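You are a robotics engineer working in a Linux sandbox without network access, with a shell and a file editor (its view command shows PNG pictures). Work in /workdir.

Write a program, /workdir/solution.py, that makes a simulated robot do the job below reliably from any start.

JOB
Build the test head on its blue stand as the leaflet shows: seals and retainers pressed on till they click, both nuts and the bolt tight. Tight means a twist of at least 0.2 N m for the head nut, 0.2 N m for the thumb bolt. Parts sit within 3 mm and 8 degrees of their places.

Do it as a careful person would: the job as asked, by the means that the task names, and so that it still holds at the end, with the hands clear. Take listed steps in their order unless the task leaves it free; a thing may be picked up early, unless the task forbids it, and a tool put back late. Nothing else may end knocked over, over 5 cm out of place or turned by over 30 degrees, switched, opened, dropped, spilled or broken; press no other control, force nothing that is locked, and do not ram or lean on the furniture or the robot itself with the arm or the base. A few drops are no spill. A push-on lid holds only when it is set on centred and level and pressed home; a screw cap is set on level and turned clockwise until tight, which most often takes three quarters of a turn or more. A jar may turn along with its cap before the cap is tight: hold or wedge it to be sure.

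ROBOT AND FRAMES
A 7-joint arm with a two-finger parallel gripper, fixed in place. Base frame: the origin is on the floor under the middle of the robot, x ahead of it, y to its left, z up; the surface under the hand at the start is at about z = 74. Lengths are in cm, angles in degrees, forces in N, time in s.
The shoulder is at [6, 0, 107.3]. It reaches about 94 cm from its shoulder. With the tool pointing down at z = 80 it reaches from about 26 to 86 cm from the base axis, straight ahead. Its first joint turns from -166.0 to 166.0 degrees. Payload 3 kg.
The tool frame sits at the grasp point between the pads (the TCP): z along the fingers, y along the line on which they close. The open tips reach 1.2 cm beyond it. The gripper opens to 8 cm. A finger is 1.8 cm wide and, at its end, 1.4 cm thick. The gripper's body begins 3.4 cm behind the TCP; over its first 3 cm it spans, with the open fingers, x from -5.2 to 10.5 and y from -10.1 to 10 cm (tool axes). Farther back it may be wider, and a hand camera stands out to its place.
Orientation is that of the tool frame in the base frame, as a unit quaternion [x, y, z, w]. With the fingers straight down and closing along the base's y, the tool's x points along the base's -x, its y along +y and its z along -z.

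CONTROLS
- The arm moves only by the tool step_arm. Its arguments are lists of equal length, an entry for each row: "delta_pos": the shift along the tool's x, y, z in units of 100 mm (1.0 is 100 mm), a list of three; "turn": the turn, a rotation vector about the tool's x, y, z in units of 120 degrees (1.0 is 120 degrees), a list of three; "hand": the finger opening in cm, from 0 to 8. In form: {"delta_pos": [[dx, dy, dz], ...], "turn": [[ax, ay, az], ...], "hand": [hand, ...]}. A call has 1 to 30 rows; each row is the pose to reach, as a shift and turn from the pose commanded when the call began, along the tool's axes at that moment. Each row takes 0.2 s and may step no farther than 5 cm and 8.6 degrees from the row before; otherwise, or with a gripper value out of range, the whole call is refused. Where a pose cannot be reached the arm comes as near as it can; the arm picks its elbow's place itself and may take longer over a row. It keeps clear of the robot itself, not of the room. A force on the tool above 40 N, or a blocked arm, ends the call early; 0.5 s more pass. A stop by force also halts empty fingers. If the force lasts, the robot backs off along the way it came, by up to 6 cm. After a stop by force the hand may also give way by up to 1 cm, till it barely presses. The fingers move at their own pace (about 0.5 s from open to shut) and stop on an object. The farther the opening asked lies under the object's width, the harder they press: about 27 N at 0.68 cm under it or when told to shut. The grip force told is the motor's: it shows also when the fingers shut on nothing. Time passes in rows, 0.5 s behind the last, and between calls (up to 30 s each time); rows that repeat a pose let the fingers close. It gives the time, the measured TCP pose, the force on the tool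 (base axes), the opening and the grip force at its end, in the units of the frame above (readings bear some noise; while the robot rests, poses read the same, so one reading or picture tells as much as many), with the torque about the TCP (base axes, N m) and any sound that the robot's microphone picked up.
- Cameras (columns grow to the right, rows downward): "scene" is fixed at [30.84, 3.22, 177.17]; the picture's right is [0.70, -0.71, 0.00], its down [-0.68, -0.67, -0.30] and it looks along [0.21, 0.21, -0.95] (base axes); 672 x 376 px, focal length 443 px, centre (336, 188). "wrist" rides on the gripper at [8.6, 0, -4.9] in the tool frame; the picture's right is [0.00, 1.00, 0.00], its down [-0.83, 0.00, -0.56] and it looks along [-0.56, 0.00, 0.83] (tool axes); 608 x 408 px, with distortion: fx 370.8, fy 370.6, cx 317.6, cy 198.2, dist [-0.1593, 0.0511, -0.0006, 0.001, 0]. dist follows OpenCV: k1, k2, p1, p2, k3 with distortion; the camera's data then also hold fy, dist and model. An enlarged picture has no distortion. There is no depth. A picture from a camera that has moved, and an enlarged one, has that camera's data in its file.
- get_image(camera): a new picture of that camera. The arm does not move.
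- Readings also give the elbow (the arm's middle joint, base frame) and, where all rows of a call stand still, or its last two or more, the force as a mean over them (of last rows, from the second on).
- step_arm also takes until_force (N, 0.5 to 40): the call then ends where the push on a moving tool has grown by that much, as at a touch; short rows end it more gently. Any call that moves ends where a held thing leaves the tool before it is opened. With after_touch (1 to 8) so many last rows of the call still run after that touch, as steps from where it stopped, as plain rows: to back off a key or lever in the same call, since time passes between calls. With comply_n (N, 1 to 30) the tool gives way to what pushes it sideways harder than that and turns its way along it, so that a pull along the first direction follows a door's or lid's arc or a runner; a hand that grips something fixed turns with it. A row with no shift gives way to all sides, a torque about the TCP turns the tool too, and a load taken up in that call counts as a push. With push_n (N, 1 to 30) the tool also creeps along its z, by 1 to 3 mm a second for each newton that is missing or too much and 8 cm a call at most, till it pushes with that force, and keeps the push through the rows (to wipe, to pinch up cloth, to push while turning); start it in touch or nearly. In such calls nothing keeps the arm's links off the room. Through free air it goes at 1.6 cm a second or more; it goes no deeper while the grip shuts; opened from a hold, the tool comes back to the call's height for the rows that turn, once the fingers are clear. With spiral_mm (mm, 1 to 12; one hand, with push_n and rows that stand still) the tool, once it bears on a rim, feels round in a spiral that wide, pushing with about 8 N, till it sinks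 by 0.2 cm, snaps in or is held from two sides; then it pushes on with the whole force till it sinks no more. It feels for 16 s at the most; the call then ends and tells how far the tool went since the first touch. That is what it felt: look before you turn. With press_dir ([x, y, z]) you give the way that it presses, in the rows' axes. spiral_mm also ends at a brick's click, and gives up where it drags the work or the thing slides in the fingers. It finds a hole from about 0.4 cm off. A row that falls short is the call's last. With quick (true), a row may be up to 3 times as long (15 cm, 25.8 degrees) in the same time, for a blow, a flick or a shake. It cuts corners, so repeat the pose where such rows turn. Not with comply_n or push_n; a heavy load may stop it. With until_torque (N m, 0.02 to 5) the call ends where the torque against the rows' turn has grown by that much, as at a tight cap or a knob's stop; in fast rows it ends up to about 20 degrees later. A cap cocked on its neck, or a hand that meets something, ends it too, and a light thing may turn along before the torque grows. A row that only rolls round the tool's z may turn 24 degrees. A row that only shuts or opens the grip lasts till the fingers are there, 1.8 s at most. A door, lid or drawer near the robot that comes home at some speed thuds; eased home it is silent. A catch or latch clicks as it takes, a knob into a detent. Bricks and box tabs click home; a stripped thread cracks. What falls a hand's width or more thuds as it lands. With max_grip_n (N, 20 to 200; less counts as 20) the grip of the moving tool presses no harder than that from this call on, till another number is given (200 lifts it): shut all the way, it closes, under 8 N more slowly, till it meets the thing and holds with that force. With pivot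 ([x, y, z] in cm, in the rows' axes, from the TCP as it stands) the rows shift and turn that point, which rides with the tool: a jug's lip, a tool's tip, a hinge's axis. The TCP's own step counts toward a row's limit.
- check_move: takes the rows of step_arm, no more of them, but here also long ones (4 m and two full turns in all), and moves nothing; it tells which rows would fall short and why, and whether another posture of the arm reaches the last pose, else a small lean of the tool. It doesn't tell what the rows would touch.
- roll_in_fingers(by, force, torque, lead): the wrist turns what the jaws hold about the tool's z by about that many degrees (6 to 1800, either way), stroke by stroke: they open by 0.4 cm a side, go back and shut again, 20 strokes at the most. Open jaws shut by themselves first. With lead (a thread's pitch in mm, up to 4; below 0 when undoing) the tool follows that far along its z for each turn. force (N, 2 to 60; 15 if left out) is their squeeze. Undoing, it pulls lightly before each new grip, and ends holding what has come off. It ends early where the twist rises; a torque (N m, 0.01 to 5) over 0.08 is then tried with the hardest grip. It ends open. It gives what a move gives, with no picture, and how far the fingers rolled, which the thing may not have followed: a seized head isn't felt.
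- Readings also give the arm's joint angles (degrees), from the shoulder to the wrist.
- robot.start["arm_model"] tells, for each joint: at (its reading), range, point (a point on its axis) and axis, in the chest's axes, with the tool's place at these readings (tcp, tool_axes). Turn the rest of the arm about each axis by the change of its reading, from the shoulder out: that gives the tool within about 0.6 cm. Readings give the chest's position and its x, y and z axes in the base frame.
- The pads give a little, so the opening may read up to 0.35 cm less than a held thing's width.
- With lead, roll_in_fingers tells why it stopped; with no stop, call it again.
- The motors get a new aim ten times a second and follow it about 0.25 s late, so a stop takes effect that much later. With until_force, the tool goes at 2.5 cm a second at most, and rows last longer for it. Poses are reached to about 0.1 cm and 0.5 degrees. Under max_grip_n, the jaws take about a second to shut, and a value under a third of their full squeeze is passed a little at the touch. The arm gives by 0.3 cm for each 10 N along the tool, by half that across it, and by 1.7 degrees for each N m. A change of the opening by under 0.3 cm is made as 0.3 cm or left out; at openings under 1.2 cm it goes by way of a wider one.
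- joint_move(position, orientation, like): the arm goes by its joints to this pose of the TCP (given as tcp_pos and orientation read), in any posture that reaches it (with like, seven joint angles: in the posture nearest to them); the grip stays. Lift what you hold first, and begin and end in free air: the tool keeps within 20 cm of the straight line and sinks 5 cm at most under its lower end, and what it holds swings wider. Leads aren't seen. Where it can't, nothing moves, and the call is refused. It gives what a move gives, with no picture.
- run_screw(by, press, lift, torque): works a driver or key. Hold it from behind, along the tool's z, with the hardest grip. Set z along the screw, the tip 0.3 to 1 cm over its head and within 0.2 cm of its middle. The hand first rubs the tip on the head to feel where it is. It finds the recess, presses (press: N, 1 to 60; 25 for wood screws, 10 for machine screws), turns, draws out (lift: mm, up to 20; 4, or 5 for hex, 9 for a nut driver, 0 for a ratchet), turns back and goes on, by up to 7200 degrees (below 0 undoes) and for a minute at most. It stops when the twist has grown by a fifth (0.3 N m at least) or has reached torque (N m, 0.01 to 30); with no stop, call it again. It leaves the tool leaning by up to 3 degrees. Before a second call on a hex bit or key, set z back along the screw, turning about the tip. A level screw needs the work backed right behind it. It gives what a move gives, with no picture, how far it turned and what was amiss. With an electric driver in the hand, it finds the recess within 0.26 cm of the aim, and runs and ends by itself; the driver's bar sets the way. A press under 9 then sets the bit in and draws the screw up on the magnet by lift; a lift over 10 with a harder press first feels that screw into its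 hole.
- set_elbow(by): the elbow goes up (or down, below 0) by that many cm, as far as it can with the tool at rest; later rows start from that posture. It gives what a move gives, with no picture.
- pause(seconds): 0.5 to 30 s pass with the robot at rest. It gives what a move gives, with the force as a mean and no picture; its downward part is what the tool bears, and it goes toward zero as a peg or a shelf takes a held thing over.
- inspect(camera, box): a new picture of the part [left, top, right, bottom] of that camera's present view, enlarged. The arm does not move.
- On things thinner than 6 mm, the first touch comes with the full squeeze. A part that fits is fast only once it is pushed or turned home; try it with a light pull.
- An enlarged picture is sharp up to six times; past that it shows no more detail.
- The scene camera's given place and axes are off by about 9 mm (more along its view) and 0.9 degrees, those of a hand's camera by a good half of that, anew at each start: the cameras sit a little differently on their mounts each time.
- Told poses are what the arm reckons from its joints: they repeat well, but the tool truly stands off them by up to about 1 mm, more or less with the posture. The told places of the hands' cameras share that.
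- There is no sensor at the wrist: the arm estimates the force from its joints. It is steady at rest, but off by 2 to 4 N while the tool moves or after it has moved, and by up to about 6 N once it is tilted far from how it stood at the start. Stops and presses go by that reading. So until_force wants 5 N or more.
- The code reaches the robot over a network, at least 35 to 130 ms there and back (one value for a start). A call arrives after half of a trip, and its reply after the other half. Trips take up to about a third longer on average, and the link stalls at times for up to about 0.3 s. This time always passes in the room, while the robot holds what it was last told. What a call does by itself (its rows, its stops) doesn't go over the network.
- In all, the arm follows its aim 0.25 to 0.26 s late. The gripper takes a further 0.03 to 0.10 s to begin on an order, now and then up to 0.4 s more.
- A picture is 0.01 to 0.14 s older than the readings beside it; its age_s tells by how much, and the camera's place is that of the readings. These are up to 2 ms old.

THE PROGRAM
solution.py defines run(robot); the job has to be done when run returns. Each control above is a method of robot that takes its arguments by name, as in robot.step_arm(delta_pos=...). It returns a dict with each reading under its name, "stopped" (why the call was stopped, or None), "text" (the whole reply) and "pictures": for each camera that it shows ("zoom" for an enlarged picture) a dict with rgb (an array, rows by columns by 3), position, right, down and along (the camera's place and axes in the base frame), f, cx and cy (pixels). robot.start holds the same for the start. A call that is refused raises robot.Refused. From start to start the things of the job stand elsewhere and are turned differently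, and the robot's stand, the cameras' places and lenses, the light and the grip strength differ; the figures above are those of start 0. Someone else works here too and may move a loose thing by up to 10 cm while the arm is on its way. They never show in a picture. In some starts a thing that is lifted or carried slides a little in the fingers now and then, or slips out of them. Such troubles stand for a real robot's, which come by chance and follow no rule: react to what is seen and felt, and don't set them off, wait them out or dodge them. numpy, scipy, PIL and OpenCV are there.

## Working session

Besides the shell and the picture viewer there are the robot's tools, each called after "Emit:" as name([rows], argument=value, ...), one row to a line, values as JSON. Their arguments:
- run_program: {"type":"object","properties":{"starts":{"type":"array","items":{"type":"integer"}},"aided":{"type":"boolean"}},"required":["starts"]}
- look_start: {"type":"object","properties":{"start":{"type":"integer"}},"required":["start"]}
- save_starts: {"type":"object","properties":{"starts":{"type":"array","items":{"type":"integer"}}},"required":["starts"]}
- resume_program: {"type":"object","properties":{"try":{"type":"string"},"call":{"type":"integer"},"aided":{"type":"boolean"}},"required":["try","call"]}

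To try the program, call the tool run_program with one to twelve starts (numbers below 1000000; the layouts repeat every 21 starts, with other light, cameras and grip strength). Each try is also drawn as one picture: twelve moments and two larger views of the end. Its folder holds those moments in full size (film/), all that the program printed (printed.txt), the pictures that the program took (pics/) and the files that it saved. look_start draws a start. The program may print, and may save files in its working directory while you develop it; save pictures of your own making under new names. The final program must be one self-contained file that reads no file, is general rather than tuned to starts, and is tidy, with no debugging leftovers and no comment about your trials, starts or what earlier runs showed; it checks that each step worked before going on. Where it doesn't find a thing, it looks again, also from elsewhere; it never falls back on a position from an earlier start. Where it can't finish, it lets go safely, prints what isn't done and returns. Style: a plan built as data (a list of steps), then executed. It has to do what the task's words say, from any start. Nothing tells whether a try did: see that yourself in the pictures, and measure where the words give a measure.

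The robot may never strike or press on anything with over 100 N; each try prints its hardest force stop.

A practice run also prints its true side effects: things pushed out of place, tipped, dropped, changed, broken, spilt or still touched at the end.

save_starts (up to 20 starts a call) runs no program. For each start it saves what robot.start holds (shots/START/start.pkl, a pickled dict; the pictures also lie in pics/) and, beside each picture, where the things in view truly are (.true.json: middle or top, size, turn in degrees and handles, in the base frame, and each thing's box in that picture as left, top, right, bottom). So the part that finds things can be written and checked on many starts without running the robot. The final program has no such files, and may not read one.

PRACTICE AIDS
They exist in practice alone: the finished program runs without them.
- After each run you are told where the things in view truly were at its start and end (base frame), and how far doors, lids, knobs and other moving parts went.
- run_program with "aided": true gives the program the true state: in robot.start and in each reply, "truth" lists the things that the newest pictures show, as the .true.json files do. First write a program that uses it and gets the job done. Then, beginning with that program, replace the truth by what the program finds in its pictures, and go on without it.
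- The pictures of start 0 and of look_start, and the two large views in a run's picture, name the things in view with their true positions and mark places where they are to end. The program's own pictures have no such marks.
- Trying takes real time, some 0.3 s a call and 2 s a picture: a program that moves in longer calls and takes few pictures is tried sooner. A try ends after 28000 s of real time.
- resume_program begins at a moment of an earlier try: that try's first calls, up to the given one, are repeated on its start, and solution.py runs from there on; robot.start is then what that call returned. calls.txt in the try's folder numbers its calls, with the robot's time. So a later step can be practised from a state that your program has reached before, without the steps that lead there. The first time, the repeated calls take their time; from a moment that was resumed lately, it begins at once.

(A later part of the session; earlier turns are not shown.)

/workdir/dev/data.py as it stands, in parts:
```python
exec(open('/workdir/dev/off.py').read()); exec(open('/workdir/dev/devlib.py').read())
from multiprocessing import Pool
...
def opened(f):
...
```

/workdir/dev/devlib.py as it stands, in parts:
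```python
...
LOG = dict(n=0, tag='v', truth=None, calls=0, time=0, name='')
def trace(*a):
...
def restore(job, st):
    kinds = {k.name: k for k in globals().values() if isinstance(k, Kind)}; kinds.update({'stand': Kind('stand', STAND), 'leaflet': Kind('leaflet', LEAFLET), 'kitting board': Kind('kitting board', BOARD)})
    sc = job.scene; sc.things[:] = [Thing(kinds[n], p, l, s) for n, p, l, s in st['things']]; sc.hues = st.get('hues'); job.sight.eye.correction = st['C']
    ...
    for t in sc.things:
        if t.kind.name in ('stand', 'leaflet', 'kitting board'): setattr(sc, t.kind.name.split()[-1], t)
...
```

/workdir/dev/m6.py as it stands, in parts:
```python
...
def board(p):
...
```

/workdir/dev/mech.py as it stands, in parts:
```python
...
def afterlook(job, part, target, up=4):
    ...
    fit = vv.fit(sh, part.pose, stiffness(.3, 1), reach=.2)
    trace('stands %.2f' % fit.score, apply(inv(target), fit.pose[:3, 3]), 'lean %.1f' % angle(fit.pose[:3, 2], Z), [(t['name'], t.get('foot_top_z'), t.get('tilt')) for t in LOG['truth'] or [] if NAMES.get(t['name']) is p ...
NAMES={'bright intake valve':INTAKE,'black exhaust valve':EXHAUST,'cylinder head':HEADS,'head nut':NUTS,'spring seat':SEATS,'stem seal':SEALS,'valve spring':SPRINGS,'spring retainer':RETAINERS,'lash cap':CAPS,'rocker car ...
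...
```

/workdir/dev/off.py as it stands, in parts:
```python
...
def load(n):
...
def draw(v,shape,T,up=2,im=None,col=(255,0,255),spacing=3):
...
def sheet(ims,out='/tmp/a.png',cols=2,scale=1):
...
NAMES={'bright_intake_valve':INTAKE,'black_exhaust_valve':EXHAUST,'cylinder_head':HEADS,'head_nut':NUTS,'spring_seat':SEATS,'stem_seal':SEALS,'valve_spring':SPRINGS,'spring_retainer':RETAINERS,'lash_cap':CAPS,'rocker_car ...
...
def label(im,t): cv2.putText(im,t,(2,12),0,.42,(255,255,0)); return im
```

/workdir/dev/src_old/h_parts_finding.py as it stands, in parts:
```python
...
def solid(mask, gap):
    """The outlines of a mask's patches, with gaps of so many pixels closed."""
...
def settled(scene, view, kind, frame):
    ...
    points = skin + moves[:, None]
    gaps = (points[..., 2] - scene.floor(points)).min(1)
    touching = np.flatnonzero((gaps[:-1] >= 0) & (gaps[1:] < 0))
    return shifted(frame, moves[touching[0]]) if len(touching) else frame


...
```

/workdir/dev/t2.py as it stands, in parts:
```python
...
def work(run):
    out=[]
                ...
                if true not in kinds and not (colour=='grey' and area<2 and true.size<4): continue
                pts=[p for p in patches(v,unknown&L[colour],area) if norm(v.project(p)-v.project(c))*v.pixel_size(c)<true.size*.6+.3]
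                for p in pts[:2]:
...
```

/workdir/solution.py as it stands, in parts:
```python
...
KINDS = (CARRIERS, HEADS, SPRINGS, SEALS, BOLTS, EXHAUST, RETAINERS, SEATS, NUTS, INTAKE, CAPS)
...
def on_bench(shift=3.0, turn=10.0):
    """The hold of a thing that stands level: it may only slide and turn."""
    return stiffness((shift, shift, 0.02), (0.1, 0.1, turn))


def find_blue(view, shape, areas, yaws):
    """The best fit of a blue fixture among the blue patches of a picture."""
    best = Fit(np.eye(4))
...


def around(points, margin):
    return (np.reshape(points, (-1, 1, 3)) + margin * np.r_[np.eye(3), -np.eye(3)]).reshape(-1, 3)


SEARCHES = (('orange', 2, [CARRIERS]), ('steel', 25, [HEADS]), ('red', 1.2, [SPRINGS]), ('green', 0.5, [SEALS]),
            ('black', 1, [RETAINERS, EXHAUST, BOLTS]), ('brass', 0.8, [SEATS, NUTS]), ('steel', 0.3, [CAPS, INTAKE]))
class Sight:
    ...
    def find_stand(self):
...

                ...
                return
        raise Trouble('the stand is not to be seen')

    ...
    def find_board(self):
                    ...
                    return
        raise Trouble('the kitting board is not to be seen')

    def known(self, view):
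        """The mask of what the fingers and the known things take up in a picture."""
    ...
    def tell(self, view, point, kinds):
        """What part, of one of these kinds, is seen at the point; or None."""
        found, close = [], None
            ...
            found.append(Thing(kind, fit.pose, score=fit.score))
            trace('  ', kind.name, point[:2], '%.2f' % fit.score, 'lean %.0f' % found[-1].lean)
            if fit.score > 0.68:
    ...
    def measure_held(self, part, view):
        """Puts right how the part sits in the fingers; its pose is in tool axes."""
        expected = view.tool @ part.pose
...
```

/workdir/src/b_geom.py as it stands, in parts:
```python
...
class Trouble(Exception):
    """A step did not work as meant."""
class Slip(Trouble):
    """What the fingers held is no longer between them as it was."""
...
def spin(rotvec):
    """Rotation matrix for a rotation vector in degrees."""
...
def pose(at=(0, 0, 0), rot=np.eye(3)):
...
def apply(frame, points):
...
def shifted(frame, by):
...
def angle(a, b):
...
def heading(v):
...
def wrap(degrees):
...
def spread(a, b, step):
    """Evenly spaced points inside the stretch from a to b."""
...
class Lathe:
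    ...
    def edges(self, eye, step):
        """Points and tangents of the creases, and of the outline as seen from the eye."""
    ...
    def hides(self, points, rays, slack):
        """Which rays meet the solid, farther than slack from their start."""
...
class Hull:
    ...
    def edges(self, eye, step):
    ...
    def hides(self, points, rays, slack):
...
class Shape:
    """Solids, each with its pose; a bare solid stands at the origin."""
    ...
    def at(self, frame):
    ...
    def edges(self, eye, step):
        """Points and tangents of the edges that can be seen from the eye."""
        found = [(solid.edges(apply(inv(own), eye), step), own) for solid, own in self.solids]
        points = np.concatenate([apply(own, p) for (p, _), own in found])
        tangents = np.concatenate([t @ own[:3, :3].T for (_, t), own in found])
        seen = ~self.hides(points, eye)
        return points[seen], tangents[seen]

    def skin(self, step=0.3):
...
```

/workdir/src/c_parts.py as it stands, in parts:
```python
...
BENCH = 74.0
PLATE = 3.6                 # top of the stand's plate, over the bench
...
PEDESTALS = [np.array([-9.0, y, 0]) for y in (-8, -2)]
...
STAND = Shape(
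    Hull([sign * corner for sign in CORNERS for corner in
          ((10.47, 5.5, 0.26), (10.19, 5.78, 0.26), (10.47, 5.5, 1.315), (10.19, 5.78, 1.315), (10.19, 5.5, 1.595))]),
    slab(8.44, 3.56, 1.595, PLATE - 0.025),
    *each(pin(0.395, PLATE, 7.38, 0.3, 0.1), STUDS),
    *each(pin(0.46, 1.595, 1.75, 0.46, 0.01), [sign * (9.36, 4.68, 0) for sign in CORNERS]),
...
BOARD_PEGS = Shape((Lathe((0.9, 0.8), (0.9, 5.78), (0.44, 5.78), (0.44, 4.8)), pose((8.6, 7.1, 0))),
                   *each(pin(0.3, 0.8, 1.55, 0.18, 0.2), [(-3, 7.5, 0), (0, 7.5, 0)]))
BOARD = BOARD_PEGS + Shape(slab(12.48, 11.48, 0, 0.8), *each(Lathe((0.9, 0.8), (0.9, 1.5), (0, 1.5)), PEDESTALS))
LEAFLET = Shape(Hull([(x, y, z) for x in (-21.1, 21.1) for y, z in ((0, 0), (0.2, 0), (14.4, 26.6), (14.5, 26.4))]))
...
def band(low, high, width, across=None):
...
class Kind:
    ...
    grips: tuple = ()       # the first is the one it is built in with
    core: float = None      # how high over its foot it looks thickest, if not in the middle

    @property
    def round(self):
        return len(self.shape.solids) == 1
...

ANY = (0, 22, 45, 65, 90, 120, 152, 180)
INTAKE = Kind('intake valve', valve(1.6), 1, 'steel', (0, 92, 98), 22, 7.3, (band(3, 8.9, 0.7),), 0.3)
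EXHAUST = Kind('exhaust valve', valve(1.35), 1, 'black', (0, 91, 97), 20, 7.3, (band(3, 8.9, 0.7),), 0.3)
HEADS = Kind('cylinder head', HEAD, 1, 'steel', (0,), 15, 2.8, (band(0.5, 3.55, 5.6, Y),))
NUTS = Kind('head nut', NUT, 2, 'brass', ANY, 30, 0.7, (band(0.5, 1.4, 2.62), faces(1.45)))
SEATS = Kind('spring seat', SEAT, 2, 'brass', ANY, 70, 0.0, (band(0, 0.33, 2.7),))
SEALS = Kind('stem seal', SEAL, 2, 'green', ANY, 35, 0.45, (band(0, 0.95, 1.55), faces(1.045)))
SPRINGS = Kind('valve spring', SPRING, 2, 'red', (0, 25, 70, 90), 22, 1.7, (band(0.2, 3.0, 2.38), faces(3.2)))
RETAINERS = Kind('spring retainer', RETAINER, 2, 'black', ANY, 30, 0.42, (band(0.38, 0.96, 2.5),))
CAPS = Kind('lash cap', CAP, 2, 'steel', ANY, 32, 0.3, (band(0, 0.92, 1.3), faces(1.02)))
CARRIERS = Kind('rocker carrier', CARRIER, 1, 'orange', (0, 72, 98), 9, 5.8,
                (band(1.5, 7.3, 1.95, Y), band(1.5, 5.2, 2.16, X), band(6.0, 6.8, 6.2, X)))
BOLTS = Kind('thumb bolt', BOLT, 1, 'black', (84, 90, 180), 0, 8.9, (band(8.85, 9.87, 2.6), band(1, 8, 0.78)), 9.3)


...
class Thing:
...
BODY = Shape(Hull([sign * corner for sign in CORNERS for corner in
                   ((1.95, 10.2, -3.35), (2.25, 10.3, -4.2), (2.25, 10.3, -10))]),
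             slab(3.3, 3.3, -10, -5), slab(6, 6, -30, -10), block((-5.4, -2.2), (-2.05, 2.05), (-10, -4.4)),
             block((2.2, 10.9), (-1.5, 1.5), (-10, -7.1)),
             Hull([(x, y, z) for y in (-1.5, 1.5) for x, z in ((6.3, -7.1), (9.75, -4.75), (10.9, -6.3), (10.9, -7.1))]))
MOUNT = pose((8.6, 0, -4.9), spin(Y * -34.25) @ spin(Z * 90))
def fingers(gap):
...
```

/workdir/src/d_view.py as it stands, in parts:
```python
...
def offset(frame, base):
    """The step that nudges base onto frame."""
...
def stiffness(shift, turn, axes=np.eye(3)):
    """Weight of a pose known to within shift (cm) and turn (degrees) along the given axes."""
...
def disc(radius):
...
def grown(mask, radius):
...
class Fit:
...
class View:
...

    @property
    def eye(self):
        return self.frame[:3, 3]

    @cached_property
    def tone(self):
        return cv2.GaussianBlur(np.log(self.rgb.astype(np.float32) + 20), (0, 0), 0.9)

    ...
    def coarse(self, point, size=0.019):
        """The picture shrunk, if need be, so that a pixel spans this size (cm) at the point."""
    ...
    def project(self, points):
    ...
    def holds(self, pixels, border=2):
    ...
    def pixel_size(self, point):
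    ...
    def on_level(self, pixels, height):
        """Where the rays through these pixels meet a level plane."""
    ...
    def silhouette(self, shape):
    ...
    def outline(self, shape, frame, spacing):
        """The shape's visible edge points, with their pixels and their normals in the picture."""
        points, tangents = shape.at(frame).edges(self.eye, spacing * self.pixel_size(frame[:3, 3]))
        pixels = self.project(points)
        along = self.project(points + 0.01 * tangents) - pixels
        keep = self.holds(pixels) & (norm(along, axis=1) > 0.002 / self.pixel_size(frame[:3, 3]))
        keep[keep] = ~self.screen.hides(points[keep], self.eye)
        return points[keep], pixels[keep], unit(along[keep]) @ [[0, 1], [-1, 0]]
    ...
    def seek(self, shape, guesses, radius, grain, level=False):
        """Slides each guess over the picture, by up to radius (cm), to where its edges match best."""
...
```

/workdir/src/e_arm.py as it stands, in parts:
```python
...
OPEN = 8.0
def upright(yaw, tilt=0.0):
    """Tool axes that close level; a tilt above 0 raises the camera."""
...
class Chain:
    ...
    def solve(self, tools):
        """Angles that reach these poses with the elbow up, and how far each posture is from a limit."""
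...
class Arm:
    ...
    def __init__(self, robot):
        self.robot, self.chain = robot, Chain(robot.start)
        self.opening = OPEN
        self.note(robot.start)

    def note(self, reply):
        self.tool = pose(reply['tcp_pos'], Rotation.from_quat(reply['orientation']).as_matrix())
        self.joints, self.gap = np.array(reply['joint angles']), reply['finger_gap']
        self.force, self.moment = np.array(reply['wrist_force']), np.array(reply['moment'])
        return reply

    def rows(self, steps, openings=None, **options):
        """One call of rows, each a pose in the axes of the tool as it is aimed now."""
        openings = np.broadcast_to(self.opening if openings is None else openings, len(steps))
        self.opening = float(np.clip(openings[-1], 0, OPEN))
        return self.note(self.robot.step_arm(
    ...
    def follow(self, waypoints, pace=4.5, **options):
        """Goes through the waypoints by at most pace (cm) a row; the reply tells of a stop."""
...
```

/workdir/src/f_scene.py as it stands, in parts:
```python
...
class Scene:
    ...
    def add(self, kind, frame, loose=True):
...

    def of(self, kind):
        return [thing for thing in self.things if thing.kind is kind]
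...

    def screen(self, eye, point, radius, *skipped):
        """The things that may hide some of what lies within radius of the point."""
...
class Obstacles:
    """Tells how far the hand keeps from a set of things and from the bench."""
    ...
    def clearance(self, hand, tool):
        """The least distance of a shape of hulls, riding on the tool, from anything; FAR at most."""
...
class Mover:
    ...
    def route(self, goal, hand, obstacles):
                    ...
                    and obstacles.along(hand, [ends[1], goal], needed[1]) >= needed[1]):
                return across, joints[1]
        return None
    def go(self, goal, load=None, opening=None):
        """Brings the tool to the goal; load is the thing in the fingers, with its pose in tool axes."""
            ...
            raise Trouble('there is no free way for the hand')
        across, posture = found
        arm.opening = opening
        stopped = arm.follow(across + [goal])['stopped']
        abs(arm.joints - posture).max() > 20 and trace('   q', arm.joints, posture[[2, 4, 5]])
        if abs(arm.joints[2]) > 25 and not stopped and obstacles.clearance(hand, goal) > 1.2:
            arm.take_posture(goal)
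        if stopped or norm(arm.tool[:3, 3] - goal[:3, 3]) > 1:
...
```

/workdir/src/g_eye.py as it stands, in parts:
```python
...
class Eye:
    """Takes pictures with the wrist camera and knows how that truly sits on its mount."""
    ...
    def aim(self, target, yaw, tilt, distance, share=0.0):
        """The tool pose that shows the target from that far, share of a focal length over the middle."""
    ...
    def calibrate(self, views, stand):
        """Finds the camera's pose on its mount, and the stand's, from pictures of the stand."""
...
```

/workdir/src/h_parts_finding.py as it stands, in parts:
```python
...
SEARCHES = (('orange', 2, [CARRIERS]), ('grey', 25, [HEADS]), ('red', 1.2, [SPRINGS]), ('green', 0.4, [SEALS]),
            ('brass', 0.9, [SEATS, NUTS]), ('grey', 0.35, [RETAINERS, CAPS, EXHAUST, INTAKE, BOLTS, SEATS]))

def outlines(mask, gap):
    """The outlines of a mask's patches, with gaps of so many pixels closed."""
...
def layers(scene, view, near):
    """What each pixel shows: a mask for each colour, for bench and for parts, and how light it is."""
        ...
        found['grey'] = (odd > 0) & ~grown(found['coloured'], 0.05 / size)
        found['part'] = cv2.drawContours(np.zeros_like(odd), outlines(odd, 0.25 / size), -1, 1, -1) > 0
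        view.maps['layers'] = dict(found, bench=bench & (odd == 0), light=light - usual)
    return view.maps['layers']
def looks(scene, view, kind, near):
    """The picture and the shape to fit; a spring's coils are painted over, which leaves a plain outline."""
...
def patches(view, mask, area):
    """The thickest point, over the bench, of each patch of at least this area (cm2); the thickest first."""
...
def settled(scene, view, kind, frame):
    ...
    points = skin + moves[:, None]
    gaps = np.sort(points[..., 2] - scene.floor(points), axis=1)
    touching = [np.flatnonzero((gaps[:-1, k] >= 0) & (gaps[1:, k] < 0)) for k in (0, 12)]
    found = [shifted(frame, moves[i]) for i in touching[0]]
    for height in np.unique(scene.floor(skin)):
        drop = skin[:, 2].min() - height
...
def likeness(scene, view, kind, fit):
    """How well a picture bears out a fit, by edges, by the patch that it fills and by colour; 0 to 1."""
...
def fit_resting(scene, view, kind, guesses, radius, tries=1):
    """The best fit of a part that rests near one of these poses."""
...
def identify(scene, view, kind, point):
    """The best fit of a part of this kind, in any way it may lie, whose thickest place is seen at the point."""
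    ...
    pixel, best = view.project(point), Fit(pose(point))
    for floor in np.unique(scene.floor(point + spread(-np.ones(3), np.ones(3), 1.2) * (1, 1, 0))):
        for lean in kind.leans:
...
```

```bash
cd /workdir; python3 - <<'E'
p='src/b_geom.py'; s=open(p).read()
s=s.replace('''        """Points and tangents of the edges that can be seen from the eye."""
        found = [(solid.edges(apply(inv(own), eye), step), own) for solid, own in self.solids]
        points = np.concatenate([apply(own, p) for (p, _), own in found])
        tangents = np.concatenate([t @ own[:3, :3].T for (_, t), own in found])
        seen = ~self.hides(points, eye)
        return points[seen], tangents[seen]
''','''        """Points and tangents of the edges as they appear from the eye, hidden ones included."""
        found = [(solid.edges(apply(inv(own), eye), step), own) for solid, own in self.solids]
        return (np.concatenate([apply(own, points) for (points, _), own in found]),
                np.concatenate([tangents @ own[:3, :3].T for (_, tangents), own in found]))
''')
open(p,'w').write(s)
p='src/d_view.py'; s=open(p).read()
s=s.replace('''        points, tangents = shape.at(frame).edges(self.eye, spacing * self.pixel_size(frame[:3, 3]))
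''','''        shape = shape.at(frame)
        points, tangents = shape.edges(self.eye, spacing * self.pixel_size(frame[:3, 3]))
''').replace("~self.screen.hides(points[keep], self.eye)","~(shape + self.screen).hides(points[keep], self.eye)")
open(p,'w').write(s)

p='src/e_arm.py'; s=open(p).read()
s=s.replace('''        self.opening = OPEN
        self.note(robot.start)
''','''        self.opening = OPEN
        self.holding = None     # the gap at which the fingers took what they carry
        self.snaps = 0          # how often something was heard to click home
        self.note(robot.start)
''').replace('''np.array(reply['moment'])
        return reply
''','''np.array(reply['moment'])
        self.snaps += any(word in str(reply.get('heard')) for word in ('snap', 'click'))
        if self.holding and self.gap < self.holding - min(0.6, self.holding / 2):
            self.holding = None
            raise Slip('it slipped in the fingers')
        return reply
''')
open(p,'w').write(s)

p='src/f_scene.py'; s=open(p).read()
a=s.index("    def of(self"); b=s.index("    def screen(")
s=s[:a]+'''    def remove(self, thing):
        self.things = [other for other in self.things if other is not thing]

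    def loose(self, kind=None):
        return [thing for thing in self.things if thing.loose and kind in (None, thing.kind)]

    def assembly(self):
        """The stand and the parts that are built in."""
        return [thing for thing in self.things if not thing.loose and thing not in (self.board, self.leaflet)]

    def floor(self, points):
        """The height of the level surface under each point."""
        height = np.full(points.shape[:-1], BENCH)
        for thing in self.things:
            if thing.kind.decks and not thing.loose:
                x, y, _ = np.moveaxis(apply(inv(thing.pose), points), -1, 0)
                for mid_x, mid_y, half_x, half_y, top in thing.kind.decks:
                    height[(abs(x - mid_x) < half_x) & (abs(y - mid_y) < half_y)] = thing.pose[2, 3] + top
        return height

    def meeting(self, eye, point):
        """Where the line from the eye through the point comes down to just over the floor."""
        line = point + np.outer(np.arange(BENCH + 9, BENCH, -0.1) - point[2], (eye - point) / (eye - point)[2])
        return line[np.argmax(line[:, 2] < self.floor(line) + 0.55)]

    def cells(self, points):
        """Indices of the square centimetres under these points."""
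        return tuple(np.clip(points[:, :2].round() + self.HALF, 0, 2 * self.HALF - 1).astype(int).T)

    def spots(self, near, radius):
        """Free places on the bench that the arm reaches with ease, each with a cost; the best first."""
        free = cv2.morphologyEx(self.bare.astype(np.uint8), cv2.MORPH_CLOSE, disc(1))
        for thing in self.things:
            free[self.cells(thing.skin)] = 0
        room = cv2.distanceTransform(free, cv2.DIST_L2, 5)
        points = np.argwhere(room > radius + 2) - self.HALF
        points = np.c_[points, np.full(len(points), BENCH)]
        costs = (norm(points - near, axis=1) / 40 + np.maximum(0, radius + 8 - room[self.cells(points)]) / 3
                 + np.maximum(0, abs(norm(points[:, :2], axis=1) - 56) - 9) / 4)
        found = []
        while len(points) and len(found) < 8:
            found.append((points[costs.argmin()], costs.min()))
            apart = norm(points - found[-1][0], axis=1) > 5
            points, costs = points[apart], costs[apart]
        return found

'''+s[b:]
s=s.replace('''        abs(arm.joints - posture).max() > 20 and trace('   q', arm.joints, posture[[2, 4, 5]])
        if abs(arm.joints[2]) > 25 and not stopped and obstacles.clearance(hand, goal) > 1.2:
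''','''        if abs(arm.joints[2]) > 20 and not (stopped or load) and obstacles.clearance(hand, goal) > 2:
''').replace('''        across, posture = found
        arm.opening = opening
        stopped = arm.follow(across + [goal])['stopped']''','''        arm.opening = opening
        stopped = arm.follow(found + [goal])['stopped']''').replace("return across, joints[1]","return across")
open(p,'w').write(s)

p='src/c_parts.py'; s=open(p).read()
s=s.replace('''    core: float = None      # how high over its foot it looks thickest, if not in the middle
''','''    core: float = None      # how high over its foot it looks thickest, if not in the middle
    slant: float = 0.0      # how far the fingers may slant from its axis when it is built in
    decks: tuple = ()       # its level tops: middle x and y, half sizes, height
''')
s=s.replace('''ANY = (0, 22''','''STANDS = Kind('stand', STAND, decks=((0, 0, 10.4, 5.7, 1.6), (0, 0, 8.5, 3.6, PLATE)))
BOARDS = Kind('kitting board', BOARD, decks=((0, 0, 12.5, 11.5, 0.8), *[(*at[:2], 0.7, 0.7, 1.5) for at in PEDESTALS]))
LEAFLETS = Kind('leaflet', LEAFLET)
ANY = (0, 22''')
s=s.replace("(band(0.5, 3.55, 5.6, Y),))","(band(0.5, 3.55, 5.6, Y),),\n             decks=((0, 0, 8.1, 1.5, 2.0), (0, 0, 4.6, 2.8, 3.6)))")
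s=s.replace("8.9, (band(8.85, 9.87, 2.6), band(1, 8, 0.78)), 9.3)","8.9, (band(8.85, 9.87, 2.6), band(1, 8, 0.78)),\n             9.3, slant=52)")
open(p,'w').write(s)

p='src/h_parts_finding.py'; s=open(p).read()
s=s.replace('''        found['part'] = cv2.drawContours(np.zeros_like(odd), outlines(odd, 0.25 / size), -1, 1, -1) > 0
''','''        gaps = 1 - cv2.morphologyEx(odd, cv2.MORPH_CLOSE, disc(0.12 / size))
        _, labels, facts, _ = cv2.connectedComponentsWithStats(gaps, connectivity=4)
        found['part'] = (gaps == 0) | (facts[:, cv2.CC_STAT_AREA] * size ** 2 < 4)[labels]
''')
s=s.replace('''    gaps = np.sort(points[..., 2] - scene.floor(points), axis=1)
    touching = [np.flatnonzero((gaps[:-1, k] >= 0) & (gaps[1:, k] < 0)) for k in (0, 12)]
    found = [shifted(frame, moves[i]) for i in touching[0]]
''','''    gaps = (points[..., 2] - scene.floor(points)).min(1)
    found = [shifted(frame, move) for move in moves[:-1][(gaps[:-1] >= 0) & (gaps[1:] < 0)]]
''')
s=s.replace("scene.floor(point + spread(-np.ones(3), np.ones(3), 1.2) * (1, 1, 0))","scene.floor(around(point, 0.9))")
s=s.replace('''def outlines(mask, gap):''','''def around(points, margin):
    return (np.reshape(points, (-1, 1, 3)) + margin * np.r_[np.eye(3), -np.eye(3)]).reshape(-1, 3)


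def outlines(mask, gap):''')
open(p,'w').write(s)
E
cat > src/h_sight.py <<'E'


# ---------------------------------------------------------------- finding and measuring things

SURVEY = ((30, -6), (38, 14), (2, 12), (-30, 10), (-30, -8), (0, -8))       # in the stand's axes
FARTHER = ((16, 2), (-16, 2), (55, -5), (-50, 0), (55, 22), (-40, 25), (25, 28), (15, -18), (-15, -18))


def standing(at, yaw):
    return pose((at[0], at[1], BENCH), spin(Z * yaw))


def on_bench():
    """The hold of a thing that stands level: it may only slide and turn."""
    return stiffness((3, 3, 0.02), (0.1, 0.1, 10))


def find_blue(view, shape, areas, yaws):
    """The best fit of a blue fixture among the blue patches of a picture."""
    best = Fit(np.eye(4))
    for level in (0.15, 0.4, 0.65):
        blue = (view.tone[..., 2] - view.tone[..., 0] > level).astype(np.uint8)
        for contour in cv2.findContours(blue, cv2.RETR_EXTERNAL, cv2.CHAIN_APPROX_SIMPLE)[0]:
            middle, sides, turn = cv2.minAreaRect(view.on_level(contour[:, 0], BENCH + 1)[:, :2].astype(np.float32))
            if areas[0] < sides[0] * sides[1] < areas[1] and norm(middle) < 110:
                guesses = [standing(middle, yaw) for yaw in yaws(middle, turn + 90 * (sides[0] < sides[1]))]
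                for found in view.seek(shape, guesses, 4, 0.35, level=True)[:1]:
                    fit = view.fit(shape, found.pose, stiffness((3, 3, 0.5), (0.5, 0.5, 10)), reach=0.6)
                    middle_seen = view.holds(view.project(fit.pose[:3, 3]), 40)
                    best = fit if middle_seen and fit.score > best.score else best
    return best


class Sight:
    """Finds the fixtures and the parts, and keeps the scene up to date."""

    def __init__(self, arm, scene, mover):
        self.arm, self.scene, self.mover, self.eye = arm, scene, mover, Eye(arm, scene)
        self.blanks = []        # places that looked like a part from afar, but not from near
        self.hint = None        # where a part went missing

    # viewpoints

    def look_from(self, camera, yaw, tilt):
        self.mover.go(pose(camera, upright(yaw, tilt) @ MOUNT[:3, :3]) @ inv(MOUNT))
        return self.eye.view()

    def look_down(self, point, distance=38, turn=0):
        """A whole picture from above the point, or as nearly above it as the arm reaches; or None."""
        obstacles = Obstacles(self.scene)
        tools = [self.eye.aim(point, heading(point) + turn, tilt, distance, 0.12) for tilt in range(26, -30, -9)]
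        for tool, room in zip(tools, self.arm.chain.solve(tools)[1]):
            if room > 3 and obstacles.clearance(BODY + fingers(OPEN), tool) > 2:
                self.mover.go(tool, opening=OPEN)
                return self.eye.view()
        return None

    def face(self, part, distance, tried=()):
        """Brings the camera to where it sees a part slantwise and unhidden, from a side not tried yet."""
        arm, middle = self.arm, part.middle
        ways = [(heading(middle) + turn, tilt) for turn in range(-180, 180, 30) for tilt in (0, 14, -14)]
        tools = [self.eye.aim(middle, yaw, tilt, distance, 0.12) for yaw, tilt in ways]
        joints, room = arm.chain.solve(tools)
        obstacles, points = Obstacles(self.scene), part.skin[::len(part.skin) // 30 + 1]
        ranked = []
        for i in np.flatnonzero(room > 3):
            eye = (tools[i] @ MOUNT)[:3, 3]
            hidden = self.scene.screen(eye, middle, part.kind.size / 2, part).hides(points, eye, 0.3).mean()
            again = sum(angle(eye - middle, other - middle) < 35 for other in tried)
            ranked.append((4 * hidden + 3 * again + abs(ways[i][1]) / 30 + abs(joints[i, 6]) / 200
                           + abs(joints[i, 6] - arm.joints[6]) / 400, i))
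        for _, i in sorted(ranked):
            if obstacles.clearance(BODY + fingers(OPEN), tools[i]) > 1.5:
                self.mover.go(tools[i], opening=OPEN)
                return (tools[i] @ MOUNT)[:3, 3]
        raise Trouble(f'the {part.kind.name} can not be looked at')

    def close_view(self, points, margin, *skipped):
        """An enlarged picture of what lies within margin of the points; the skipped things hide nothing."""
        middle = (points.min(0) + points.max(0)) / 2
        view = self.eye.view(around(points, margin)).coarse(middle)
        radius = norm(points - middle, axis=1).max() + margin
        view.screen = view.hand + self.scene.screen(view.eye, middle, radius, *skipped)
        return view

    # the fixtures

    def find_stand(self):
        def facing_robot(middle, yaw):
            return [yaw + 180 * (abs(wrap(yaw + 90 - heading(middle))) > 90) + more for more in range(-9, 10, 3)]

        first = heading(self.arm.tool[:3, 3])
        for more in (0, -35, 35, -70, 70, -105, 105, -140, 140):
            yaw = np.clip(wrap(first + more), -150, 150)
            view = self.look_from(spin(Z * yaw) @ (50, 0, BENCH + 52), yaw, 18)
            fit = find_blue(view, STAND, (150, 380), facing_robot)
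            if fit.score > 0.55:
                return self.scene.add(STANDS, standing(fit.pose[:3, 3], heading(fit.pose[:3, 0])), loose=False)
        raise Trouble('the stand is not to be seen')

    def find_leaflet(self, view):
        guesses = [self.scene.stand.pose @ pose(Y * 22, spin(Z * yaw)) for yaw in np.arange(-24, 25, 1.5)]
        rough = [found for x in (-10, 0, 10) for found in
                 view.seek(LEAFLET, [shifted(guess, guess[:3, 0] * x) for guess in guesses], 9, 0.6, level=True)[:2]]
        fits = [view.fit(LEAFLET, view.seek(LEAFLET, [found.pose], 3, 0.3, level=True)[0].pose, on_bench(), reach=1)
                for found in rough]
        return max(fits, key=lambda fit: fit.score).pose

    def find_board(self):
        def any_side(_, yaw):
            return [yaw + side + more for side in (0, 90, 180, 270) for more in (-3, 0, 3)]

        scene = self.scene
        for place in ((28, 0, 0), (-28, 0, 0), (45, 5, 0), (0, 0, 0), (35, 18, 0), (-45, 5, 0)):
            view = self.look_down(apply(scene.stand.pose, place), 44)
            if view:
                fit = find_blue(view, BOARD, (400, 900), any_side)
                fit = view.fit(BOARD, standing(fit.pose[:3, 3], heading(fit.pose[:3, 0])), on_bench(), reach=0.6)
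                trace('board', '%.2f' % fit.score, fit.pose[:3, 3], heading(fit.pose[:3, 0]))
                if fit.score > 0.45:
                    scene.remove(scene.board)
                    scene.board = scene.add(BOARDS, standing(fit.pose[:3, 3], heading(fit.pose[:3, 0])), loose=False)
                    scene.hues[1:] = [np.median(view.hues(1)[view.silhouette(scene.board.shape)], 0)]
                    return
        raise Trouble('the kitting board is not to be seen')

    def set_up(self):
        """Finds the stand, the leaflet and the board, and how the camera sits."""
        scene, eye = self.scene, self.eye
        scene.things = []
        stand = scene.stand = self.find_stand()
        yaw = heading(stand.pose[:3, 1])
        wide = self.look_from(apply(stand.pose, (0, -6, 52)), yaw, 0)
        scene.leaflet = scene.add(LEAFLETS, self.find_leaflet(wide), loose=False)
        views = []
        for turn, tilt, distance in ((0, 22, 27), (-85, 0, 27), (0, -8, 30), (85, 0, 27), (160, 0, 27), (90, 25, 26)):
            self.mover.go(eye.aim(apply(stand.pose, Z * 3), yaw + turn, tilt, distance, 0.1))
            views.append(eye.view(stand.skin))
        eye.calibrate(views, stand)
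        scene.leaflet.pose = self.find_leaflet(eye.place(wide))
        hues = wide.hues(1)
        near = (norm(wide.ground(BENCH) - stand.pose[:3, 3], axis=2) < 20) & (hues.sum(2) > -0.1)
        scene.hues = [np.median(hues[near], 0)]
        self.find_board()

    # loose parts

    def tell(self, point, kinds):
        """What part, of one of these kinds, is seen at the point; or None."""
        found, views = [], {}
        for kind in kinds:
            margin = 2.6 if kind.size < 4 else 10.5
            if margin not in views:
                views[margin] = self.close_view(point[None], margin)
            fit = identify(self.scene, views[margin], kind, point)
            found.append(Thing(kind, fit.pose, score=fit.score))
            if fit.score > 0.7:
                break
        trace('   tell', point[:2], *['%s %.2f/%.0f' % (p.kind.name.split()[-1], p.score, p.lean) for p in found])
        best = max(found, key=lambda part: part.score + 0.1 * (part.kind.size > 4))
        return best if best.score > best.kind.least else None

    def scan(self, view):
        """Drops the parts that a whole picture shows to be gone, and adds those that are new."""
        scene, middle = self.scene, view.on_level(view.centre, BENCH)
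        seen, edge = layers(scene, view, middle), 0.35 / view.pixel_size(middle)
        masks = {thing: view.silhouette(BOARD_PEGS.at(thing.pose) if thing is scene.board else thing.shape)
                 for thing in scene.things}
        hand = view.silhouette(view.hand)
        for part in scene.loose():
            own = masks[part] & ~np.any([mask for thing, mask in masks.items() if thing is not part] + [hand], axis=0)
            if (view.holds(view.project(part.skin)).all() and own.sum() > 0.7 * masks[part].sum()
                    and seen['part'][own].mean() < 0.15):
                self.miss(part)
        bench = [outline for outline in outlines(cv2.erode(seen['bench'].astype(np.uint8), disc(2)), 1)
                 if cv2.contourArea(outline) > 1500]
        if not bench:
            return
        ground = view.ground(BENCH)
        inside = cv2.fillConvexPoly(np.zeros(hand.shape, np.uint8), cv2.convexHull(np.concatenate(bench)), 1) > 0
        inside &= (norm(ground[..., :2], axis=2) < 105) & (norm(ground - view.eye, axis=2) < 70)
        inside &= ~grown(hand, 3 * edge) & ~grown(masks[scene.leaflet], 2.5 * edge)
        scene.bare[scene.cells(ground[inside & ~grown(~seen['bench'], edge)])] = True
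        for colour, area, kinds in SEARCHES:
            unknown = inside & seen[colour]
            for thing in scene.things:
                if colour == 'grey' or not thing.kind.decks or thing is scene.board:
                    unknown &= ~grown(masks[thing], edge)
            for point in patches(view, unknown, area)[:8]:
                point, pixel = scene.meeting(view.eye, point), view.project(point).round().astype(int)
                if not unknown[pixel[1], pixel[0]] and any(masks[p][pixel[1], pixel[0]] for p in scene.loose()):
                    continue
                if any(tried is kinds and norm(point - blank) < 1 for blank, tried in self.blanks):
                    continue
                part = self.tell(point, kinds)
                if part and self.admit(part):
                    masks[part] = view.silhouette(part.shape)
                    unknown &= ~grown(masks[part], edge)
                else:
                    self.blanks.append((point, kinds))

    def admit(self, part):
        """Takes a newly seen part into the scene, in the stead of what was thought to be there."""
        scene = self.scene
        if any(thing.kind is part.kind and norm(thing.middle - part.middle) < 1.5 for thing in scene.assembly()):
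            return False
        for other in scene.loose():
            same = other.kind is part.kind and norm(other.middle - part.middle) < 0.6 * part.kind.size
            if same or norm(other.middle - part.middle) < 1:
                scene.remove(other)
        scene.things.append(part)
        return True

    def miss(self, part):
        trace('missed', part.kind.name, part.middle)
        self.scene.remove(part)
        self.hint = part.middle

    def survey(self):
        for x, y in SURVEY:
            view = self.look_down(apply(self.scene.stand.pose, (x, y, 0)))
            if view:
                self.scan(view)

    def search(self, kind):
        """Looks about, wider and wider and from several sides, till a loose part of this kind is known."""
        scene = self.scene
        places = [apply(scene.stand.pose, (x, y, 0)) for x, y in SURVEY + FARTHER]
        views = [(place, 38, 0) for place in places] + [(place, 30, turn) for turn in (80, -80) for place in places[:8]]
        if self.hint is not None:
            hint = np.r_[self.hint[:2], BENCH]
            views[:len(SURVEY)] = sorted(views[:len(SURVEY)], key=lambda view: norm(view[0] - hint))
            views = [(hint, 36, 0), (hint, 30, 100), (hint, 30, -100)] + views
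        self.blanks = []
        for count, (place, distance, turn) in enumerate(views):
            if scene.loose(kind):
                return
            if count % 6 == 5:
                self.blanks = []
            view = self.look_down(place, distance, turn)
            if view:
                self.scan(view)
        if not scene.loose(kind):
            raise Trouble(f'no {kind.name} is to be seen')

    def measure(self, part):
        """Looks at a resting part from where the hand is and puts its pose right; tells whether it is there."""
        scene, kind = self.scene, part.kind
        view = self.close_view(part.skin, 1.2, part)
        fit = fit_resting(scene, view, kind, [part.pose], 0.9)
        if fit.score < 0.4 or kind.size < 4:
            other = identify(scene, view, kind, apply(part.pose, kind.thickest))
            fit = other if other.score > fit.score + 0.02 else fit
        trace('measure', kind.name, '%.2f' % fit.score, fit.pose[:3, 3] - part.pose[:3, 3], 'lean %.0f' % angle(fit.pose[:3, 2], Z), check(kind, fit.pose))
        if fit.score < kind.least - 0.08:
            return False
        part.pose, part.score = fit.pose, fit.score
        return True

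    def examine(self, part):
        """Looks at a loose part and at what is round it; tells whether it is still there."""
        self.face(part, 27)
        if not self.measure(part):
            self.miss(part)
        self.scan(self.eye.view())
        return part in self.scene.things

    # parts in the fingers and on the stand

    def drift(self, view, near, *skipped):
        """The small move that takes the assembly from its known place to where this picture shows it."""
        things = [thing for thing in self.scene.assembly() if thing.kind is not SPRINGS and thing not in skipped]
        shape = sum((thing.shape for thing in things), Shape()).at(pose(-near))
        hiding = self.scene.screen(view.eye, near, 8, *things)
        fit = replace(view, screen=view.screen + hiding).fit(shape, pose(near), stiffness((0.1, 0.1, 0.05), 0.08))
        trace('   drift %.2f' % fit.score, fit.pose[:3, 3] - near)
        return fit.pose @ pose(-near)

    def measure_held(self, part, view):
        """Puts right how the part sits in the fingers; its pose is in tool axes."""
        expected = view.tool @ part.pose
        view, shape = looks(self.scene, view, part.kind, expected[:3, 3])
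        shape, axes = shape.at(inv(part.pose)), view.tool[:3, :3]
        hold = stiffness((0.15, 0.06, 0.15), (0.8, 3, 1), axes)
        guesses = [view.tool @ pose(rot=spin(Y * turn)) for turn in (0, -3, 3, -6, 6, -10, 10, -15, 15)]
        starts = [view.tool] + [found.pose for found in view.seek(shape, guesses, 0.8, 0.04)[:2]]
        fits = [view.fit(shape, start, hold, view.tool, reach=0.1) for start in starts]
        fit = max(fits, key=lambda fit: fit.score + 0.03 * (fit is fits[0]))
        step = offset(inv(view.tool) @ fit.pose, np.eye(4))
        part.pose = inv(view.tool) @ fit.pose @ part.pose
        trace('   held', part.kind.name, *['%.2f' % f.score for f in fits], step[:3], np.degrees(step[3:]), check(part.kind, view.tool @ part.pose))
        return fit.score

    def on_axis(self, kind, target, heights, *skipped):
        """The best fit of a part that sits over its place on the stand, at about one of these heights."""
        skin = apply(target, kind.shape.skin())
        view = self.close_view(np.r_[skin + Z * min(heights), skin + Z * max(heights)], 1.5, *skipped)
        screen, view.screen = view.screen, view.hand + kind.shape.at(target)
        drift = self.drift(view, target[:3, 3], *skipped)
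        view.screen, target = screen, drift @ target
        painted, shape = looks(self.scene, view, kind, target[:3, 3])
        guesses = [target @ pose(Z * height) for height in heights]
        best = Fit(target)
        for start in guesses[:1] + [found.pose for found in painted.seek(shape, guesses, 0.3, 0.04)[:2]]:
            prior = pose((*target[:2, 3], start[2, 3]), target[:3, :3])
            fit = painted.fit(shape, start, stiffness((0.05, 0.05, 0.4), (2, 2, 1)), prior, reach=0.15)
            fit.edges = fit.score
            fit.score = likeness(self.scene, view, kind, fit)
            best = fit if fit.score > best.score else best
        trace('   on axis', kind.name, '%.2f %.2f' % (best.score, getattr(best, 'edges', 0)), apply(inv(target), best.pose[:3, 3]), 'lean %.1f' % angle(best.pose[:3, 2], Z), check(kind, best.pose))
        return replace(best, pose=inv(drift) @ best.pose)
E
python3 - <<'E'
p='/workdir/src/c_parts.py'; s=open(p).read()
s=s.replace('''    @property
    def thickest(self):''','''    @property
    def least(self):
        """The score from which a fit counts as a sighting."""
        return 0.42 if self.size < 4 else 0.3

    @property
    def thickest(self):''')
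open(p,'w').write(s)
E
sed -i 's/^SEARCHES = ((.orange., 2, \[CARRIERS\])/SEARCHES = (('"'"'orange'"'"', 2, [CARRIERS])/' src/h_parts_finding.py
sed -i 's/pts=\[p for p in patches(v,unknown&L\[colour\],area)/pts=[sc.meeting(v.eye,p) for p in patches(v,unknown\&L[colour],area)/' dev/t2.py
python3 - <<'E'
p='/workdir/dev/devlib.py'; s=open(p).read()
s=s.replace("; kinds.update({'stand': Kind('stand', STAND), 'leaflet': Kind('leaflet', LEAFLET), 'kitting board': Kind('kitting board', BOARD)})","")
s+='''TRUE_NAMES={'bright intake valve':INTAKE,'black exhaust valve':EXHAUST,'cylinder head':HEADS,'head nut':NUTS,'spring seat':SEATS,'stem seal':SEALS,'valve spring':SPRINGS,'spring retainer':RETAINERS,'lash cap':CAPS,'rocker carrier':CARRIERS,'thumb bolt':BOLTS}
def check(kind, frame):
    ts = [t for t in LOG['truth'] or [] if TRUE_NAMES.get(t['name']) is kind and 'centre' in t]
    if not ts: return ''
    m = apply(frame, kind.middle); t = min(ts, key=lambda t: norm(m - t['centre']))
    return '| err %s t%s' % ((m - t['centre']).round(2), t['tilt'])
'''
open(p,'w').write(s)
E
time OMP_NUM_THREADS=1 python3 dev/t2.py 0 8 && python3 dev/t2b.py
```

```text
29 21/050 hover03 valve spring 0 []
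29 21/053 hover04 valve spring 0 []
29 21/056 hover05 spring seat 0 []
29 21/059 hover06 spring seat 0 []
29 21/076 hover12 head nut 0 []
29 21/079 hover13 intake valve 0 [(np.float64(0.54), 'cap', 0, [-0.4, 7.5, -4.0]), (np.float64(0.49), 'valve', 0, [0.1, -0.2, 0.0])]
29 21/081 close14 head nut 0 []
29 21/082 hover14 head nut 0 []
29 22/041 hover00 valve spring 0 []
29 22/047 hover02 spring retainer 0 []
29 22/055 hover05 spring seat 0 []
29 22/063 close08 rocker carrier 0 []
29 22/066 close09 head nut 0 []
29 22/067 hover09 head nut 0 []
29 22/070 hover10 exhaust valve 0 []
29 22/078 close13 intake valve 0 [(np.float64(0.47), 'cap', 179, [-1.1, -0.2, -4.0]), (np.float64(0.46), 'valve', 0, [0.0, -0.0, 0.0])]
29 22/079 hover13 intake valve 0 [(np.float64(0.55), 'cap', 179, [-1.5, 7.4, -4.0]), (np.float64(0.49), 'cap', 179, [-0.8, -0.7, -4.0])]
29 22/084 close15 head nut 0 []
29 22/085 hover15 head nut 0 []
29 23/052 hover04 spring seat 0 []
29 23/057 close06 valve spring 90 [(np.float64(0.56), 'spring', 83, [-0.1, -0.1, -1.1])]
29 23/061 hover07 spring seat 0 []
29 23/064 hover08 valve spring 0 []
29 23/067 hover09 spring retainer 0 []
29 23/072 close11 head nut 0 []
29 23/073 hover11 head nut 0 []
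29 23/076 hover12 intake valve 0 [(np.float64(0.49), 'cap', 179, [-0.8, -0.9, -4.0]), (np.float64(0.47), 'valve', 0, [0.1, -0.1, 0.0])]
29 23/079 hover13 exhaust valve 0 [(np.float64(0.22), 'valve', 90, [2.0, 2.9, -2.9]), (np.float64(0.2), 'valve', 96, [2.2, 2.9, -3.7])]
29 23/084 close15 head nut 0 []
29 23/085 hover15 head nut 0 []
29 24/040 close00 valve spring 0 [(np.float64(0.25), 'bolt', 179, [-0.1, -0.0, 3.4]), (np.float64(0.23), 'retainer', 19, [0.1, -0.2, -0.8])]
29 24/044 hover01 spring retainer 0 []
29 24/053 hover04 spring seat 0 []
29 24/056 hover05 spring seat 0 []
29 24/062 hover07 spring retainer 0 []
29 24/064 close08 thumb bolt 84 [(np.float64(0.42), 'retainer', 122, [-4.3, 0.1, 0.4]), (np.float64(0.42), 'bolt', 82, [-0.1, 0.0, 0.1])]
29 24/082 close14 head nut 0 []
29 24/083 hover14 head nut 0 []
29 24/086 hover15 intake valve 0 [(np.float64(0.57), 'cap', 140, [1.1, 7.1, -3.7]), (np.float64(0.52), 'valve', 0, [-0.0, -0.0, 0.0])]
29 24/088 close16 head nut 0 []
29 24/089 hover16 head nut 0 []
30 25/041 hover00 spring retainer 0 []
30 25/044 hover01 spring retainer 0 []
30 25/046 close02 stem seal 0 []
30 25/052 close04 valve spring 0 []
30 25/055 hover05 spring seat 0 []
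30 25/058 hover06 spring seat 0 []
30 25/064 hover08 valve spring 0 []
30 25/079 hover13 head nut 0 []
30 25/082 hover14 head nut 0 []
30 26/043 close01 thumb bolt 83 []
30 26/044 hover01 thumb bolt 83 []
30 26/058 hover06 spring seat 0 []
30 26/061 hover07 spring seat 0 []
30 26/064 hover08 valve spring 0 []
30 26/067 hover09 spring retainer 0 []
30 26/070 hover10 valve spring 0 []
30 26/073 hover11 spring retainer 0 []
30 26/075 close12 head nut 0 []
30 26/076 hover12 head nut 0 []
30 26/081 close14 head nut 0 []
30 26/082 hover14 head nut 0 []
30 27/050 hover03 spring seat 0 []
30 27/055 hover05 spring seat 0 []
30 27/059 close07 valve spring 0 [(np.float64(0.45), 'spring', 22, [-0.1, 0.3, 0.4])]
30 27/074 close12 head nut 0 []
30 27/075 hover12 head nut 0 []
30 27/077 close13 head nut 0 []
30 27/078 hover13 head nut 0 []
30 27/081 hover14 intake valve 0 [(np.float64(0.57), 'cap', 179, [-1.8, 7.0, -4.0]), (np.float64(0.49), 'valve', 0, [-0.0, -0.1, 0.0])]
30 28/044 hover01 valve spring 0 []
30 28/050 hover03 spring seat 0 []
30 28/053 hover04 spring seat 0 []
30 28/056 hover05 spring retainer 0 []
30 28/059 hover06 spring retainer 0 []
30 28/064 close08 valve spring 0 [(np.float64(0.2), 'bolt', 179, [0.2, -0.1, 3.4]), (np.float64(0.15), 'seat', 54, [0.2, 0.2, -0.4])]
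30 28/073 close11 head nut 0 []
30 28/074 hover11 head nut 0 []
30 28/076 close12 head nut 0 []
30 28/077 hover12 head nut 0 []
30 28/083 hover14 intake valve 0 [(np.float64(0.51), 'cap', 179, [-3.2, 5.8, -4.0]), (np.float64(0.49), 'valve', 0, [0.1, -0.0, -0.0])]
stem seal 31 score [0.66 0.8  0.85] other [0. 0.] dt 0.6 err [0.13 0.25]
spring retainer 18 score [0.64 0.67 0.81] other [0.45 0.59] dt 2.7 err [0.15 0.2 ]
valve spring 17 score [0.39 0.5  0.63] other [0.   0.23] dt 0.4 err [0.18 0.32]
spring seat 17 score [0.72 0.76 0.79] other [0.64 0.68] dt 2.9 err [0.13 0.21]
lash cap 31 score [0.37 0.68 0.74] other [0.18 0.64] dt 3.0 err [0.16 0.27]
rocker carrier 15 score [0.24 0.24 0.58] other [0. 0.] dt 2.1 err [0.21 0.45]
exhaust valve 14 score [0.48 0.59 0.63] other [0.49 0.59] dt 2.9 err [0.09 0.23]
head nut 3 score [0.82 0.83 0.83] other [0.48 0.49] dt 1.1 err [0.12 0.21]
intake valve 8 score [0.49 0.49 0.57] other [0.37 0.46] dt 2.3 err [0.11 0.24]
cylinder head 15 score [0.52 0.59 0.68] other [0. 0.] dt 0.3 err [0.12 0.23]
thumb bolt 1 score [0.51 0.51 0.51] other [0.37 0.37] dt 2.1 err [0.12 0.12]
real	3m2.183s
user	5m53.685s
sys	0m0.758s
```

```bash
cd /workdir; cat > dev/t3.py <<'E'
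exec(open('/workdir/dev/data.py').read())
res=pickle.load(open('/tmp/t2.pk','rb')); ims=[]
pick=[r for r in res if any(k in r['f'] for k in sys.argv[1:])]+[r for r in res if r['res'] and r['res'][0][1]==r['true'] and r['res'][0][0]<.42]
for r in pick:
    v,sc,d=opened(r['f']); c=r['c']; v=v.coarse(c); L=layers(sc,v,c); a=v.rgb.copy(); b=np.zeros_like(a)
    for k,col in dict(part=(60,60,60),grey=(200,200,200),red=(255,0,0),orange=(255,128,0),brass=(255,255,0),green=(0,255,0)).items(): b[L[k]]=col
    if r['res']: k=[q for q in KINDS if q.name==r['res'][0][1]][0]; a=draw(v,k.shape,r['res'][0][5],1,spacing=5)
    s=200/a.shape[0]; ims.append(label(cv2.resize(np.hstack([a,b]),None,fx=s,fy=s,interpolation=cv2.INTER_AREA),r['f'][-18:]+' %.2f'%(r['res'][0][0] if r['res'] else 0)))
sheet(ims,cols=2)
E
python3 - <<'E'
p='/workdir/dev/off.py'; s=open(p).read()
s+="KINDS=tuple(NAMES.values())\n"
open(p,'w').write(s)
E
python3 dev/t3.py 24/040 28/064 27/059 23/057 22/063 26/043 24/064
```

```text
(no output)
```

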